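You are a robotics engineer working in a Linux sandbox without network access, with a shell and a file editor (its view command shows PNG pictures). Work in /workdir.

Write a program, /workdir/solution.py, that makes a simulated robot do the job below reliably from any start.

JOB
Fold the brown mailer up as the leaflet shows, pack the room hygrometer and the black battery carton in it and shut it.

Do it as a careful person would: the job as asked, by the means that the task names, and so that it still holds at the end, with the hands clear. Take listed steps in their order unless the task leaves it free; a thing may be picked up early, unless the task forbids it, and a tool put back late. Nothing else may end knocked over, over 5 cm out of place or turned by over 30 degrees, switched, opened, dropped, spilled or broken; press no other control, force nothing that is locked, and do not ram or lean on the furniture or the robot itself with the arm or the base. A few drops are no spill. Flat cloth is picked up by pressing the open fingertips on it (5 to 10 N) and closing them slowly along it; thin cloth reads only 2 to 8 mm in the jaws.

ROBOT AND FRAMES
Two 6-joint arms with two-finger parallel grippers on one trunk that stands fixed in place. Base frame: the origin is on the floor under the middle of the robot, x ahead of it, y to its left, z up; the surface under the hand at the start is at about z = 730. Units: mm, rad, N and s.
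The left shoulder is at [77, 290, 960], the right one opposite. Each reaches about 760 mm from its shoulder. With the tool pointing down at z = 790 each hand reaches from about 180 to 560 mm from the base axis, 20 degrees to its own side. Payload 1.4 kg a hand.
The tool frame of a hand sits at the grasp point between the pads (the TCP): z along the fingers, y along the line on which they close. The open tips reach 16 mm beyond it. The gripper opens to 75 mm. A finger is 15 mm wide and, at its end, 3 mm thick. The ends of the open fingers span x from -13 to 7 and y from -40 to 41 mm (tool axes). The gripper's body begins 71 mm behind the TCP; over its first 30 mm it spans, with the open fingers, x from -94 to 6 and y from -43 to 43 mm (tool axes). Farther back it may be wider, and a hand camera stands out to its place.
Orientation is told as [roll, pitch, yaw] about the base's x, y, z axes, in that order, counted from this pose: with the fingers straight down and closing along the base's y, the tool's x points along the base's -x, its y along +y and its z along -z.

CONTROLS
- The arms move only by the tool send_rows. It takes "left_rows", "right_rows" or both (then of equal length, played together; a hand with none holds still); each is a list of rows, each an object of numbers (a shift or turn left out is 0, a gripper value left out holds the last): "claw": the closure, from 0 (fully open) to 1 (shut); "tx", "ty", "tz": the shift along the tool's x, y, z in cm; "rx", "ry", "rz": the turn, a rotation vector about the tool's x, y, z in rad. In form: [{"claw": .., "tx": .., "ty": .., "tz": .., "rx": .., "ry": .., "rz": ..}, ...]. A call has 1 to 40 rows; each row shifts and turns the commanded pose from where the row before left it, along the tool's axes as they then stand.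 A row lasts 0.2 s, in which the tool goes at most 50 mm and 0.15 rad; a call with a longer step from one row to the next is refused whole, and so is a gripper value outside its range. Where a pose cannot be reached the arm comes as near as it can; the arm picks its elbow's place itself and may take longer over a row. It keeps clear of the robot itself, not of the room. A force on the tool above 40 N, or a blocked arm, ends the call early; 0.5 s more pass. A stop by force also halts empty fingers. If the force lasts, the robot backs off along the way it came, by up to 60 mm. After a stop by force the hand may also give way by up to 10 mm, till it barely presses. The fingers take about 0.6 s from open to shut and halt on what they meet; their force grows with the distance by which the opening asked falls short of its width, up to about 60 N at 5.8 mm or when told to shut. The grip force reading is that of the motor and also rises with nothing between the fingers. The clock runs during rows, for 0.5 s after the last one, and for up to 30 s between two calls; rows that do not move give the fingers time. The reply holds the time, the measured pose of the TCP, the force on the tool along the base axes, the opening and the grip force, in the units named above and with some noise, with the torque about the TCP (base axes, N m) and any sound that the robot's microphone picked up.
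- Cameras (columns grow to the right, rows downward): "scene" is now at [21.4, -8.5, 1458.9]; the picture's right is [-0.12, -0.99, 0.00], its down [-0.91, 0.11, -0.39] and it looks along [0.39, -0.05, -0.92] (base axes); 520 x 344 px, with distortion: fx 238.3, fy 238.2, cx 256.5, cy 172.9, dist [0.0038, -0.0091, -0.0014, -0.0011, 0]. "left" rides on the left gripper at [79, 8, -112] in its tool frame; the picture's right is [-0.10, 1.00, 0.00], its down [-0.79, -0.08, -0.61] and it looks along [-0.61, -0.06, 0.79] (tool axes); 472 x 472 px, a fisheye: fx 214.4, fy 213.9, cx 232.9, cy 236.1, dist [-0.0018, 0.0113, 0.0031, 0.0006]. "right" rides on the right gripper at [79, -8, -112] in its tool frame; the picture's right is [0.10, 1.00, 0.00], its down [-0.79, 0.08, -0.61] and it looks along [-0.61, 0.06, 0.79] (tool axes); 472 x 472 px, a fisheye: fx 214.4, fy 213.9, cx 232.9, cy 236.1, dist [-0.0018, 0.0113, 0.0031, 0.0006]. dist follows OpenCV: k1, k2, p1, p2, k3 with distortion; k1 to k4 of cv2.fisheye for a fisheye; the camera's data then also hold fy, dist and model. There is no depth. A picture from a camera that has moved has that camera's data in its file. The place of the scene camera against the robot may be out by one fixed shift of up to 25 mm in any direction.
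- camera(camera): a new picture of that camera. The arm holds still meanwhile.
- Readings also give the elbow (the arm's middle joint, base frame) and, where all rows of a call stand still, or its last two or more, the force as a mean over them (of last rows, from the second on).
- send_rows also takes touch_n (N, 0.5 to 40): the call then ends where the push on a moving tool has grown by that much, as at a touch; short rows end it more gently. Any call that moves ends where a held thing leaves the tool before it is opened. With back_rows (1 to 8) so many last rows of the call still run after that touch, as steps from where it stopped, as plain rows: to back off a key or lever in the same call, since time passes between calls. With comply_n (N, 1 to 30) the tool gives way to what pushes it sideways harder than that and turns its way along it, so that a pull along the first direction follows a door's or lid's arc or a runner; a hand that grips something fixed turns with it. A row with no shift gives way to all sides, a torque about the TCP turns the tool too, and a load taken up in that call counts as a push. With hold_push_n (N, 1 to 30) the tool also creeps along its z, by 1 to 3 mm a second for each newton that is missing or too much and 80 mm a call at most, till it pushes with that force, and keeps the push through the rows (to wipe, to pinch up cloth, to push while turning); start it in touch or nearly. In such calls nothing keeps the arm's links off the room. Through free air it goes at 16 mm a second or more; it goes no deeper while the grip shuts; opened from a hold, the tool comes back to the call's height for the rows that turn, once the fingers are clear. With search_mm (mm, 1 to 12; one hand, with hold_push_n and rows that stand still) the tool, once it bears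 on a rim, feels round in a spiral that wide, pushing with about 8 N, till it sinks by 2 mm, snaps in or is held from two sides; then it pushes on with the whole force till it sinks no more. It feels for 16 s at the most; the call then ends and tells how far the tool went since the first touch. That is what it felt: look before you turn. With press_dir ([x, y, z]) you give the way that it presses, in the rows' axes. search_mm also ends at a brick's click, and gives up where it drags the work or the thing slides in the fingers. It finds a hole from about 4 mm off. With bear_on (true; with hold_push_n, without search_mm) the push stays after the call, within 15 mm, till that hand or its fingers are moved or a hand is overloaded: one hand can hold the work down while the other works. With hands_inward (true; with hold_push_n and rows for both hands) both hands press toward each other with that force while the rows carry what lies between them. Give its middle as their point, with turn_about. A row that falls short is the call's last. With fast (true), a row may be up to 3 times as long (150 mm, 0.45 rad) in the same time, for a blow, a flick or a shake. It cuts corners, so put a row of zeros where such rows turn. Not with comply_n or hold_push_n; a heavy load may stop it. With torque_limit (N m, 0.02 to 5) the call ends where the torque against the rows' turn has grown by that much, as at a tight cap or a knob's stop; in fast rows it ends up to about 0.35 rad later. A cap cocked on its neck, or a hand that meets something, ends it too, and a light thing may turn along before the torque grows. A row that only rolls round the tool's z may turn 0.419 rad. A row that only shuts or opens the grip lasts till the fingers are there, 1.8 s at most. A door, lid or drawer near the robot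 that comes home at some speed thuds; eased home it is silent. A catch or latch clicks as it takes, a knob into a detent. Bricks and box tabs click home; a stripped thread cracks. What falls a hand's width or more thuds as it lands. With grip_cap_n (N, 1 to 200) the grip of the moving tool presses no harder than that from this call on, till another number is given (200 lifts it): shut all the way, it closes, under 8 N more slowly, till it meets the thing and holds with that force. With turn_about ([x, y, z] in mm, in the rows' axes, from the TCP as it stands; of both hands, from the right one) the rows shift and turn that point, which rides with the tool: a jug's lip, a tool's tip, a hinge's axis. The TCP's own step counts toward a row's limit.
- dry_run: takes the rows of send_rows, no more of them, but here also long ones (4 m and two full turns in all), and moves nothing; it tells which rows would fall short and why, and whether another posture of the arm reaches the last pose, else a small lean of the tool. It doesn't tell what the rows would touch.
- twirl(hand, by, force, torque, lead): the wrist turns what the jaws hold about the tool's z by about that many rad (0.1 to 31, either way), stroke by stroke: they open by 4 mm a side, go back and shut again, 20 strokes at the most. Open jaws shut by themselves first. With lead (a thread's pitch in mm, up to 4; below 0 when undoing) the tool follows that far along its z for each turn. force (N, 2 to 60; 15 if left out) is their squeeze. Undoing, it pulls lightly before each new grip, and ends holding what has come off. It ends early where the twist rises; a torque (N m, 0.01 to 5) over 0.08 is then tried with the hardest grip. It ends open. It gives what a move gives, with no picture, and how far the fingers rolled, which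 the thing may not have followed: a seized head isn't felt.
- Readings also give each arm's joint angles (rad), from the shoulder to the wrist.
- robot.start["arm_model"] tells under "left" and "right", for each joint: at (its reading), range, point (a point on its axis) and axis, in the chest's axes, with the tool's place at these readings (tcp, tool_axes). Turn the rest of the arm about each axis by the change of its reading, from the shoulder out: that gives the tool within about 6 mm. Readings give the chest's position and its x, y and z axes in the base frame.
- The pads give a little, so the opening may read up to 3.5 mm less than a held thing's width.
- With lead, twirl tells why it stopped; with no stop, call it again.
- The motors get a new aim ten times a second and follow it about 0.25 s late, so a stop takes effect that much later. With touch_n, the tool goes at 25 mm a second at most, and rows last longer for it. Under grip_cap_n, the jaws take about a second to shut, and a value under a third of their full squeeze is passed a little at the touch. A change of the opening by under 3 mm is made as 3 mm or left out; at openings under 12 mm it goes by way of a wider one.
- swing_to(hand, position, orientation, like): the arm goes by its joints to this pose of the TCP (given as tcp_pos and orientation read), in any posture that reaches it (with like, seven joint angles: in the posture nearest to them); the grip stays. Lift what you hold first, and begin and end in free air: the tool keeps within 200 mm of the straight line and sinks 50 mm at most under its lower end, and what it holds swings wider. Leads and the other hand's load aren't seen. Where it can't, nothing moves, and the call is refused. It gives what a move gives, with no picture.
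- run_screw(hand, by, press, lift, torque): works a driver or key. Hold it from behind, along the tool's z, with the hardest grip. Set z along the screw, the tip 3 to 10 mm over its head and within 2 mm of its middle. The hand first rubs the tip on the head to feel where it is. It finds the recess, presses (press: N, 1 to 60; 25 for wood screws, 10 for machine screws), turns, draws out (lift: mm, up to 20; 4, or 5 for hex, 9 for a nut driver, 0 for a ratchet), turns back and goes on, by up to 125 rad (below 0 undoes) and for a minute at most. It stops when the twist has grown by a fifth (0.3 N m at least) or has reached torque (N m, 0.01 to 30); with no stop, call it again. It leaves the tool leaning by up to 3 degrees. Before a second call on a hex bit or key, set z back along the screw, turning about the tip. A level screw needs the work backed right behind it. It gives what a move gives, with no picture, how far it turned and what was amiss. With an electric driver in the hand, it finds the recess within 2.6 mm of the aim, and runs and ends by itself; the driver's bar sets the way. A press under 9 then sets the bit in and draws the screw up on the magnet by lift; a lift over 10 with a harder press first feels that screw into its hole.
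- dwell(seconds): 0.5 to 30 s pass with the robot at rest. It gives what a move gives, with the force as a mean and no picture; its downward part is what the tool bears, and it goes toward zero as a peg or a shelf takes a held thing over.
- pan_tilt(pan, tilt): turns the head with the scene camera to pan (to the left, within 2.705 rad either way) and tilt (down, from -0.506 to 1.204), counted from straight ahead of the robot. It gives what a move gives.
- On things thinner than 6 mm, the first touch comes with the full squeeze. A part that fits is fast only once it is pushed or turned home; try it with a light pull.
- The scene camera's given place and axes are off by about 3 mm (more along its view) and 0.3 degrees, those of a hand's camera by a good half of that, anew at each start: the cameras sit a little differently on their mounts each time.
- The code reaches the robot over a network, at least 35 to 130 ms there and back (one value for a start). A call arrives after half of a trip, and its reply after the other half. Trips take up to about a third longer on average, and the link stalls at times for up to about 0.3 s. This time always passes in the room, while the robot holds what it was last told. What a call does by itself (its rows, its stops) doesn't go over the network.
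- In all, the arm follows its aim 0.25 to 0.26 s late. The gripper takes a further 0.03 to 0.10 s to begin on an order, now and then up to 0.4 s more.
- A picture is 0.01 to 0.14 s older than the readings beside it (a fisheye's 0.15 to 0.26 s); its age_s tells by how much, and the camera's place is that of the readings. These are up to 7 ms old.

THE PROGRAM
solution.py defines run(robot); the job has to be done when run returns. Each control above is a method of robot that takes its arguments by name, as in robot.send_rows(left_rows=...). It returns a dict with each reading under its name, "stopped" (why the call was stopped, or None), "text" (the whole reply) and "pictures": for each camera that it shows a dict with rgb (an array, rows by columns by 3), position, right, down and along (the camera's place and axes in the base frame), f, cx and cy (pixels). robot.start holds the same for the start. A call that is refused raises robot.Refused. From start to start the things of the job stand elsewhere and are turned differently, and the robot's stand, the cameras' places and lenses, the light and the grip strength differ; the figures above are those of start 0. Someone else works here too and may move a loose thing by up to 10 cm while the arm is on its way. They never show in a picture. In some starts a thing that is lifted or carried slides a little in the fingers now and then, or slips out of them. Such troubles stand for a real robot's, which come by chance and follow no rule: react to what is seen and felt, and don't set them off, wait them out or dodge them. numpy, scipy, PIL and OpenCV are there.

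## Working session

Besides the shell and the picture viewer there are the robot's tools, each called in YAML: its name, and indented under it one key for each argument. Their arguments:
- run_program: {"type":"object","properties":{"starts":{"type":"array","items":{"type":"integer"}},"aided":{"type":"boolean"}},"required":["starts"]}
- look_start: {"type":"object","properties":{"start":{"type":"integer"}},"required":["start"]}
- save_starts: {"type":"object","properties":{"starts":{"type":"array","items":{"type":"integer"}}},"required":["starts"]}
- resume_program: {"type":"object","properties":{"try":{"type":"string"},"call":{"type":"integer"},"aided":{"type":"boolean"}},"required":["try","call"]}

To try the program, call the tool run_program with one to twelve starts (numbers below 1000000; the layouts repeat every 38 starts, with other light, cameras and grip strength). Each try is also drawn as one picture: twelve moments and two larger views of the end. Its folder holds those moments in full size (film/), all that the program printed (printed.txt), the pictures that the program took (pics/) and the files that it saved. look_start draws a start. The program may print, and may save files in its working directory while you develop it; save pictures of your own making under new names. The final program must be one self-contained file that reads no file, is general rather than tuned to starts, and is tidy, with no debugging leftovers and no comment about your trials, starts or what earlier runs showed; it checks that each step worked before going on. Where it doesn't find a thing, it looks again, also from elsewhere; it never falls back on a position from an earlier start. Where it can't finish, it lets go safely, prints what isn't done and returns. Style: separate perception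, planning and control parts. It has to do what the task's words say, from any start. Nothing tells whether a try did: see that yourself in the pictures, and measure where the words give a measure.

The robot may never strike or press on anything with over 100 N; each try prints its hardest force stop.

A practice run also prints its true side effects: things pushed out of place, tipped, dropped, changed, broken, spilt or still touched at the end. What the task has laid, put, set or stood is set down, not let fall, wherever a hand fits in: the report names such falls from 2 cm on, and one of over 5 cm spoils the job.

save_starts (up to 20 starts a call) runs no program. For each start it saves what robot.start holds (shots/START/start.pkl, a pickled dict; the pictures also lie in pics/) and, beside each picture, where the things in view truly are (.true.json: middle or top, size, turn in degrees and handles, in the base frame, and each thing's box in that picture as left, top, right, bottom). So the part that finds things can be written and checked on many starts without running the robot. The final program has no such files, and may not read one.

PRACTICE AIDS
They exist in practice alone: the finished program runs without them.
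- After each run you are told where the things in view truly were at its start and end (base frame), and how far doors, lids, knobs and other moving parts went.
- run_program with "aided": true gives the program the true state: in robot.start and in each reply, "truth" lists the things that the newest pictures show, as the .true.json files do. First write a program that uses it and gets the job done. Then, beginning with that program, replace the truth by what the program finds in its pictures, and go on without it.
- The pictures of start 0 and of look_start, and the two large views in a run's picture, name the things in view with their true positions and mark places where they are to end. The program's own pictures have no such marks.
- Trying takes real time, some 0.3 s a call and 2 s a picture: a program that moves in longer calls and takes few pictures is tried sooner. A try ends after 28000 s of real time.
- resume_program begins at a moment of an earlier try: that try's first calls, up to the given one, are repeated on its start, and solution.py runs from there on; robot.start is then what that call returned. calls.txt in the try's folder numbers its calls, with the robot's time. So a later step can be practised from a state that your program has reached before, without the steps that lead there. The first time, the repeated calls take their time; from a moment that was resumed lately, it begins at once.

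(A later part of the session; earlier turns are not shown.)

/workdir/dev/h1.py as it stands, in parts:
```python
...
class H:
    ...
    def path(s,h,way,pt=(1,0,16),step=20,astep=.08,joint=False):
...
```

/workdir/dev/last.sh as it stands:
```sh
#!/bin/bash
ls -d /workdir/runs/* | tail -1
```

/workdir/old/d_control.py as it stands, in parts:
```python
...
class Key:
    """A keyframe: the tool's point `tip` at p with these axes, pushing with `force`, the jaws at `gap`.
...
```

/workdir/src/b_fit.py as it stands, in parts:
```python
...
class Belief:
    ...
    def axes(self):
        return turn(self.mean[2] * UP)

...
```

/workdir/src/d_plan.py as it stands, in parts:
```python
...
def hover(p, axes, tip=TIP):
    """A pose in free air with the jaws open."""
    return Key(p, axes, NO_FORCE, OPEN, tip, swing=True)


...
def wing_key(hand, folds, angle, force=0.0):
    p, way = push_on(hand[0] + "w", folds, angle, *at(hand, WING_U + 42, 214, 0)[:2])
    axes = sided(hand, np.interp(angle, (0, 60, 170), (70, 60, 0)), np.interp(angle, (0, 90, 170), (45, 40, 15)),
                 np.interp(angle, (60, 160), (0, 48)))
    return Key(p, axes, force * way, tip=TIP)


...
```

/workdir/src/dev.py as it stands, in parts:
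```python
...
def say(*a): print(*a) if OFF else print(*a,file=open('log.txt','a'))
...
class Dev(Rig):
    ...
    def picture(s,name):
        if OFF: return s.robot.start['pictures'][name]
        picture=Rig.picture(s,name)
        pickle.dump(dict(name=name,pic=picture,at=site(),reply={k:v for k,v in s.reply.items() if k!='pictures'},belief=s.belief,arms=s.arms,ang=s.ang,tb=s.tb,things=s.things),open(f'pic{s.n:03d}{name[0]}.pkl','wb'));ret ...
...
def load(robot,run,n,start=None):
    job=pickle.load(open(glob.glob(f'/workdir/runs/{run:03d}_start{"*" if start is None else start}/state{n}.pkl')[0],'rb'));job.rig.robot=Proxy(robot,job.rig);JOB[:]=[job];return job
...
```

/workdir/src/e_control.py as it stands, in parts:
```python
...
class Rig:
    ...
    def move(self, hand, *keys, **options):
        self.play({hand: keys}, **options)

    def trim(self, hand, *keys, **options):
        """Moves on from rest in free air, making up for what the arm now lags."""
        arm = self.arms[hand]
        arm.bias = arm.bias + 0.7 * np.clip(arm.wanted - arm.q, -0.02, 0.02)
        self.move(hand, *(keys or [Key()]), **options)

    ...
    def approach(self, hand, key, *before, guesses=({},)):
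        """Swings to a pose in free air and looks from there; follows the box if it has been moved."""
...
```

```bash
cd /workdir; cut -c1-190 $(sh dev/last.sh)/log.txt | head -90 
```

```text
268 fold_wing:515 l -183,85,196 e0,-6,-2 F1,-6,-1 g75 box3,4,2,y1 B=90 CLEAR 172,197,1 
269 LOOK l q0.84 c3 n43 tip -183,83,196 box3,3,2,y1  rbe~85(90) rfe~85(90) rw~95(83)
270 fold_wing:517 l -134,94,153 e0,3,4 F0,0,1 g0/45 box3,3,2,y1  CLEAR 295,146,2 
271 fold_wing:520 l -137,58,146 e2,-4,-3 F-2,6,0 g0/45 box3,3,2,y1 lw=12  
272 fold_wing:520 l -130,50,148 e0,9,-1 F-4,7,-1 g0/45 box4,2,2,y2 L=0 lw=20  
273 fold_wing:520 l -115,42,149 e-5,14,1 F-5,5,-1 g0/44 box4,1,2,y2 lw=44 [carton 54,-10,12,y-89]  
274 fold_wing:520 l -103,46,152 e-15,19,3 r3,2,2 F-7,5,0 g0/44 box4,1,2,y2 lw=61  
275 fold_wing:520 l -92,57,154 e-24,19,5 r2,3,3 F-7,3,-2 g0/44 box6,5,2,y-0 lw=85 [ometer -30,-10,13,y94]  
276 fold_wing:520 l -87,73,154 e-31,16,5 r2,5,5 F-7,-6,0 g0/44 box4,10,2,y-3 lw=105 [ometer -33,-3,13,y91] [carton 52,-5,12,y-93]  
277 fold_wing:523 l -88,74,154 e-31,17,5 r2,4,5 F-7,-6,0 g0/44 box4,10,2,y-3   
278 fold_wing:524 l -149,12,210 e1,2,0 F0,-1,-2 g75 box6,7,2,y-1 lw=56 [ometer -30,-8,13,y93]  
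279 LOOK l q0.70 c2 n53 s32,32,34,36,25 tip -151,5,211 box4,3,2,y0  rbe~85(90) rfe~85(90) rw~95(82) lw~29(56)
29.17805918442776
280 let_go:35 r 125,67,230 e0,-1,-2 F0,0,-1 g75 box4,3,1,y0   
281 run:6 l -446,-152,241 e-1,4,1 F-1,2,-1 g75 box4,3,1,y0   
== mark 281 shut 408,28,-92 t534
282 hold_wing:533 l -95,-3,134 e3,1,1 F-1,-1,1 g75 box4,3,1,y0   
283 LOOK l q0.69 c4 n40 tip -95,0,131 box3,5,1,y1  rbe~85(90) rfe~85(90) rw~93(82) lw~29(56)
284 hold_wing:534 l -97,35,104 e0,-2,-2 F0,-3,2 g0/42 box3,6,1,y-0 lw=47  
!! Trouble in shutting the lid: the left hand missed its grip ['shut:152', 'hold_wing:535', 'grip:20']
285 let_go:35 r 168,69,272 e1,-1,-3 F-1,-5,-3 g75 box3,6,1,y-0   
286 rise:51 r 167,70,293 e0,-1,-2 F0,-4,-2 g75 box3,6,1,y-0   
287 <lambda>:54 r 513,-114,237 e-1,0,-3 F0,2,2 g75 box3,6,1,y-0   
288 <lambda>:54 r 497,-113,220 e-16,0,-20 r-5,3,0 F-1,-1,-1 g75 box3,6,1,y-0   
289 let_go:35 l -100,-19,126 e-3,1,-1 F0,3,-3 g75 box3,6,1,y-0   
290 rise:51 l -99,-19,148 e-3,1,1 F-2,-1,-2 g75 box3,6,1,y-0   
291 <lambda>:54 l -443,-157,240 e2,0,-1 F2,-2,-1 g75 box3,6,1,y-0  [spacer -577,96,13,y3]  
292 <lambda>:54 l -455,-164,226 e-10,-7,-16 r0,3,-1 F-2,2,1 g75 box3,6,1,y-0   
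293 LOOK s q0.67 c0 n76 at 406,22,-91 box-2,6,1,y-2  [spacer -580,159,13,y1] L~2(0) T~3(0) rbe~85(90) rfe~85(90) rw~93(82) lw~29(46)
294 overlook:73 l -108,-108,209 e1,-1,-1 F-2,-3,0 g75 box-2,6,1,y-2   
295 LOOK l q0.64 c1 n58 s34,34,34,7,1 tip -108,-110,209 box-2,5,1,y-2  L~2(0) rbe~85(90) rfe~85(90) rw~91(82) lw~29(46)
295 LOOK l q0.66 c1 n58 s37,37,35,29,30 tip -108,-111,209 box-2,5,1,y-2  T~-2(0) rbe~85(90) rfe~85(90) rw~90(82) lw~29(46)
296 take_stock:91 l -456,-147,239 e-1,-2,-1 F2,-3,-2 g75 box-2,5,1,y-2   
297 overlook:73 r 109,-105,211 e-3,0,1 F0,-1,0 g75 box-2,5,1,y-2   
298 LOOK r q0.70 c4 n59 s39,36,38,28,23 tip 112,-107,212 box-1,4,1,y-2  L~6(0) rbe~85(90) rfe~85(90) rw~91(82) lw~30(46)
298 LOOK r q0.74 c2 n57 s44,44,43,43,44 tip 113,-107,212 box0,4,1,y-2  L~6(0) T~50(0) rbe~85(90) rfe~85(90) rw~90(82) lw~30(46)
299 take_stock:91 r 505,-127,238 e-1,-2,-1 F-2,-2,-3 g75 box0,4,1,y-2   
== mark 299 shut 408,24,-91 t579
300 hold_wing:533 l -95,-6,132 e2,0,0 F-2,-1,2 g75 box0,4,1,y-2   
301 LOOK l q0.61 c2 n54 tip -93,-5,130 box0,4,1,y-2  L~6(0) T~52(0) rbe~85(90) rfe~85(90) rw~90(82) lw~30(46)
302 hold_wing:534 l -98,34,103 e-1,-1,-2 F-1,-2,0 g0/44 box0,4,1,y-2   
!! Trouble in shutting the lid: the left hand missed its grip ['shut:152', 'hold_wing:535', 'grip:20']
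303 hold_wing:534 l -98,34,103 e-1,-1,-2 F0,-1,1 g0/44 box0,4,1,y-2   
304 let_go:35 l -100,-21,124 e-3,1,-1 F0,2,-3 g75 box0,4,1,y-2   
305 rise:51 l -99,-20,147 e-1,2,2 F-1,1,-2 g75 box0,4,1,y-2   
306 <lambda>:54 l -452,-149,239 e1,0,-2 F2,-2,-1 g75 box0,4,1,y-2   
307 <lambda>:54 l -463,-156,227 e-10,-7,-14 r0,3,-1 F-1,2,1 g75 box0,4,1,y-2   
308 LOOK s q0.58 c1 n65 at 406,22,-90 box-2,6,1,y-3  L~2(0) T~44(0) rbe~85(90) rfe~85(90) rw~90(82) lw~30(46)
309 overlook:73 l -109,-108,209 e0,-1,-1 F-2,-4,-1 g75 box-2,6,1,y-3   
310 LOOK l q0.64 c0 n57 s35,34,34,12,3 tip -108,-109,208 box-2,5,1,y-2  L~4(0) T~43(0) rbe~85(90) rfe~85(90) rw~90(82) lw~30(46)
310 LOOK l q0.67 c0 n56 s34,38,38,34,34 tip -108,-109,208 box-2,5,1,y-2  T~10(0) rbe~85(90) rfe~85(90) rw~90(82) lw~30(46)
311 take_stock:91 l -455,-145,239 e1,-2,-1 F3,-2,-2 g75 box-2,5,1,y-2   
312 overlook:73 r 109,-105,211 e-2,1,1 F1,-1,-1 g75 box-2,5,1,y-2   
313 LOOK r q0.71 c4 n58 s39,39,38,34,22 tip 113,-105,212 box-1,5,1,y-2  L~5(0) T~10(0) rbe~85(90) rfe~85(90) rw~90(82) lw~30(46)
313 LOOK r q0.74 c2 n56 s41,43,41,41,43 tip 113,-104,212 box-1,5,1,y-2  L~5(0) T~-0(0) rbe~85(90) rfe~85(90) rw~90(82) lw~30(46)
314 take_stock:91 r 503,-126,237 e-2,0,-3 F-1,-3,-1 g75 box-1,5,1,y-2   
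== mark 314 shut 407,23,-91 t617
315 hold_wing:533 l -98,-5,132 e-1,0,0 F-3,-1,1 g75 box-1,5,1,y-2   
316 LOOK l q0.70 c1 n55 tip -97,-6,131 box0,5,1,y-2  L~4(0) T~-4(0) rbe~85(90) rfe~85(90) rw~90(82) lw~30(46)
317 hold_wing:534 l -96,34,104 e1,-2,-2 F0,-3,2 g0/43 box0,5,1,y-2   
!! Trouble in shutting the lid: the left hand missed its grip ['shut:152', 'hold_wing:535', 'grip:20']
318 hold_wing:534 l -96,34,104 e1,-2,-2 F-1,-3,2 g0/43 box0,5,1,y-2   
319 let_go:35 l -97,-20,126 e-1,0,0 F0,2,-2 g75 box0,5,1,y-2   
320 rise:51 l -97,-19,150 e0,2,4 F-1,1,-2 g75 box0,5,1,y-2   
321 <lambda>:54 l -452,-149,239 e2,-1,-1 F3,-3,-2 g75 box0,5,1,y-2   
322 <lambda>:54 l -463,-155,227 e-10,-8,-14 r0,3,-1 F-1,3,1 g75 box0,5,1,y-2   
323 LOOK s q0.64 c0 n76 at 406,25,-92 box1,6,1,y-1  L~2(0) T~1(0) rbe~85(90) rfe~85(90) rw~90(82) lw~31(46)
324 overlook:73 l -107,-111,208 e0,-1,-2 F-1,-3,-1 g75 box1,6,1,y-1   
325 LOOK l q0.68 c1 n52 s36,36,35,13,8 tip -106,-111,208 box1,6,1,y-1  L~4(0) rbe~85(90) rfe~85(90) rw~90(82) lw~31(46)
325 LOOK l q0.68 c0 n52 s36,37,34,34,34 tip -106,-111,208 box1,6,1,y-1  T~4(0) rbe~85(90) rfe~85(90) rw~90(82) lw~31(46)
326 take_stock:91 l -452,-154,239 e-1,-3,-1 F3,-3,-2 g75 box1,6,1,y-1   
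327 overlook:73 r 113,-103,209 e-1,-1,-1 F2,-2,-1 g75 box1,6,1,y-1   
328 LOOK r q0.70 c1 n52 s36,36,35,27,24 tip 115,-105,210 box2,5,1,y-1  L~4(0) rbe~85(90) rfe~85(90) rw~90(82) lw~31(46)
328 LOOK r q0.72 c1 n51 s38,39,37,37,37 tip 115,-105,210 box2,5,1,y-1  L~4(0) T~0(0) rbe~85(90) rfe~85(90) rw~90(82) lw~31(46)
329 take_stock:91 r 510,-121,239 e0,-1,-1 F-2,-2,-2 g75 box2,5,1,y-1   
== mark 329 shut 407,26,-92 t655
330 hold_wing:533 l -96,-5,132 e1,0,-1 F-2,-1,0 g75 box2,5,1,y-1   
331 LOOK l q0.74 c1 n48 tip -96,-5,131 box2,5,1,y-1  L~4(0) T~-4(0) rbe~85(90) rfe~85(90) rw~89(82) lw~31(46)
332 hold_wing:534 l -97,35,104 e0,-1,-2 F1,-2,1 g0/44 box2,5,1,y-1   
!! Trouble in shutting the lid: the left hand missed its grip ['shut:152', 'hold_wing:535', 'grip:20']
333 hold_wing:534 l -97,35,104 e0,-1,-2 F0,-1,1 g0/44 box2,5,1,y-1   
334 let_go:35 l -99,-21,125 e-2,-1,-1 F0,2,-2 g75 box2,5,1,y-1   
335 rise:51 l -97,-19,151 e0,1,5 F-1,0,-2 g75 box2,5,1,y-1   
336 <lambda>:54 l -447,-153,239 e2,0,-2 F3,-3,-2 g75 box2,5,1,y-1   
337 <lambda>:54 l -459,-160,227 e-11,-7,-14 r0,3,-1 F-1,3,2 g75 box2,5,1,y-1   
!! Not done: shutting the lid 
338 <lambda>:54 l -464,-158,226 e2,3,-2 F-1,4,1 g75 box2,5,1,y-1   
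probe [260. 330. 800.] [259.7, 329.7, 803.9] []
probe [150. 330. 800.] [203.1, 327.0, 798.7] ["left hand out of reach, approached as far as the arm can: row 7 (row 7: the arm would meet the robot's body; short by 6.0 mm and 0.0 rad)"]
probe [260. 330. 800.] [311.6, 329.7, 800.1] []
```

```bash
cd /workdir; cat > solution.py <<'E'
import sys; sys.path.insert(0,'/workdir/src')
from dev import *
@guard
def run(robot):
    job=load(robot,96,267,24);rig=job.rig;hand='left'
    start = wing_key(hand, rig.belief.folds, -25)
    rig.approach(hand, hover(start.p - 70 * start.axes[:, 2], start.axes))
    folds = rig.belief.folds;say(folds,rig.belief.mean[rig.belief.ERROR['left']][:6]*100,rig.belief.mean[rig.belief.ERROR['left']][6:],rig.belief.residue['left'])
    rig.trim(hand, Key(gap=0, rows=3), wing_key(hand, folds, -25))
    ims=[]
    for angle in (0,15,30,46,62,77):
        rig.move(hand,wing_key(hand,folds,angle,5))
        if angle in(0,46,77):
            ims.append(np.vstack([rig.picture('left')['rgb'],cv2.resize(rig.picture('scene')['rgb'][40:200,130:290],(472,472),interpolation=cv2.INTER_CUBIC)]))
    cv2.imwrite('/workdir/view/a.jpg',np.hstack(ims)[...,::-1]);cv2.imwrite('wing.jpg',np.hstack(ims)[...,::-1])
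E
```

```text
(no output)
```

resume_program:
  try: "096_start24"
  call: 267
  aided: true

```text
start 24: the program ran to its end; ended at 516 s after 15 calls; force stops 0; side effects: pk box lid is still touched; pk box flap is still touched; pk box right dust is still touched; pk box left dust is still touched; picture: runs/101_start24/film.png
truly, at the start (base frame, mm): brown mailer middle [359.0, 28.0, 731.0], turned -87.0 degrees; room hygrometer middle [452.0, 359.0, 740.0], turned 58.0 degrees; brown mailer inside top [363.0, 28.0, 733.0], turned -87.0 degrees; black battery carton middle [382.0, -278.0, 738.0], turned 76.0 degrees; brown mailer left wall top middle [348.0, 202.0, 731.0], turned to 0.0 degrees (shut 90.0, open 0.0); brown mailer left outer wall middle [351.0, 167.0, 731.0], turned to 0.0 degrees (shut 90.0, open 0.0); brown mailer left inner wall middle [346.0, 236.0, 731.0], turned to 0.0 degrees (shut 90.0, open 0.0); brown mailer left front ear middle [254.0, 156.0, 731.0], turned to -0.0 degrees (shut 90.0, open 0.0); brown mailer left back ear middle [447.0, 168.0, 731.0], turned to 0.0 degrees (shut 90.0, open 0.0); brown mailer right front ear middle [270.0, -113.0, 731.0], turned to -0.0 degrees (shut 90.0, open 0.0); brown mailer right wall top middle [369.0, -147.0, 731.0], turned to 0.0 degrees (shut 90.0, open 0.0); brown mailer right outer wall middle [367.0, -112.0, 731.0], turned to 0.0 degrees (shut 90.0, open 0.0); brown mailer right inner wall middle [371.0, -181.0, 731.0], turned to 0.0 degrees (shut 90.0, open 0.0); brown mailer right back ear middle [463.0, -101.0, 731.0], turned to 0.0 degrees (shut 90.0, open 0.0); brown mailer front wall middle [261.0, 22.0, 731.0], turned to 0.0 degrees (shut 90.0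, open 0.0); brown mailer back wall middle [457.0, 34.0, 731.0], turned to -0.0 degrees (shut 90.0, open 0.0)
truly, at the end (base frame, mm): brown mailer middle [405.0, 26.0, 732.0], turned -89.0 degrees; room hygrometer middle [390.0, 62.0, 743.0], turned 5.0 degrees; brown mailer inside top [409.0, 26.0, 733.0], turned -89.0 degrees; black battery carton middle [394.0, -23.0, 742.0], turned -180.0 degrees; brown mailer left lid wing middle [453.0, 140.0, 861.0], turned to 44.5 degrees (shut 90.0, open 0.0); brown mailer right lid wing middle [449.0, -74.0, 861.0], turned to 83.1 degrees (shut 90.0, open 0.0); brown mailer tuck flap middle [470.0, 27.0, 952.0], turned to 0.1 degrees (shut 90.0, open 0.0); brown mailer lid middle [471.0, 27.0, 859.0], turned to 0.3 degrees (shut 90.0, open 0.0); brown mailer left wall top middle [404.0, 131.0, 795.0], turned to 83.0 degrees (shut 90.0, open 0.0); brown mailer left inner wall middle [404.0, 127.0, 764.0], turned to 96.3 degrees (shut 90.0, open 0.0); brown mailer left outer wall middle [404.0, 134.0, 763.0], turned to 89.6 degrees (shut 90.0, open 0.0); brown mailer right wall top middle [407.0, -79.0, 795.0], turned to 80.7 degrees (shut 90.0, open 0.0); brown mailer right inner wall middle [407.0, -76.0, 765.0], turned to 98.5 degrees (shut 90.0, open 0.0); brown mailer right outer wall middle [407.0, -83.0, 763.0], turned to 89.6 degrees (shut 90.0, open 0.0); brown mailer back wall middle [472.0, 27.0, 763.0], turned to 90.2 degrees (shut 90.0, open 0.0); brown mailer right front ear middle [370.0, -80.0, 762.0], turned to 89.6 degrees (shut 90.0, open 0.0)
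truly, parts that move: brown mailer left wall top turns from 90 (shut) to 0 (open) degrees: 0 at the start, 0 to 83 on the way, 83 at the end; brown mailer left outer wall turns from 90 (shut) to 0 (open) degrees: 0 at the start, 0 to 89.6 on the way, 89.6 at the end; brown mailer left inner wall turns from 90 (shut) to 0 (open) degrees: 0 at the start, 0 to 96.3 on the way, 96.3 at the end; brown mailer left front ear turns from 90 (shut) to 0 (open) degrees: -0 at the start, -0 to -0 on the way, -0 at the end; brown mailer left back ear turns from 90 (shut) to 0 (open) degrees: 0 at the start, 0 to 0 on the way, 0 at the end; brown mailer right front ear turns from 90 (shut) to 0 (open) degrees: -0 at the start, -0 to 89.6 on the way, 89.6 at the end; brown mailer right wall top turns from 90 (shut) to 0 (open) degrees: 0 at the start, 0 to 80.7 on the way, 80.7 at the end; brown mailer right outer wall turns from 90 (shut) to 0 (open) degrees: 0 at the start, 0 to 89.6 on the way, 89.6 at the end
```

```bash
cd /workdir; cut -c1-420 $(sh dev/last.sh)/log.txt | head -20; cp $(sh dev/last.sh)/wing.jpg view/a.jpg
```

```text
268 run:7 l -182,86,196 e0,-5,-3 F1,-6,-1 g75 box3,4,2,y1 B=90 CLEAR 172,197,1 
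269 LOOK l q0.81 c2 n50 tip -183,82,195 box3,2,2,y1  rbe~85(90) rfe~85(90) rw~95(83)
{'F': np.float64(87.56079792051054), 'B': np.float64(87.40434755955665), 'L': np.float64(2.9078489744092892), 'T': np.float64(-0.005595165586933466), 'rbe': np.float64(84.94218746235528), 'rfe': np.float64(84.65112178281825), 'ro': np.float64(89.12002659379891), 'rt': np.float64(80.96541149222811), 'ri': np.float64(95.87740098014272), 'rw': np.float64(95.0316789509779), 'lbe': np.float64(92.34434220729035), 'lfe': np
270 run:9 l -134,93,149 e-1,2,0 F0,0,1 g0/45 box3,2,2,y1   
271 run:12 l -137,59,145 e2,-14,-4 r-4,0,0 F-1,6,0 g0/45 box3,2,2,y1 lw=9  
274 run:12 l -136,55,145 e3,-7,-4 F-4,7,0 g0/44 box3,2,2,y1 lw=13  
275 run:12 l -132,50,147 e4,-2,-2 F-3,6,-1 g0/44 box4,1,2,y1 L=0 lw=18  
276 run:12 l -127,44,148 e2,2,-1 F-3,7,0 g0/44 box4,1,2,y1 lw=29  
279 run:12 l -122,43,149 e-1,9,0 F-4,7,1 g0/45 box4,1,2,y1 lw=36  
280 run:12 l -115,42,150 e-4,13,1 F-5,7,-1 g0/44 box4,0,2,y2 lw=44  
END 282 lt=83 lo=90 li=96 lfe=90 lbe=90 rfe=90 rt=81 ro=90 ri=98 rbe=90 F=89 B=90 lw=44 L=0 T=0 rw=83
```

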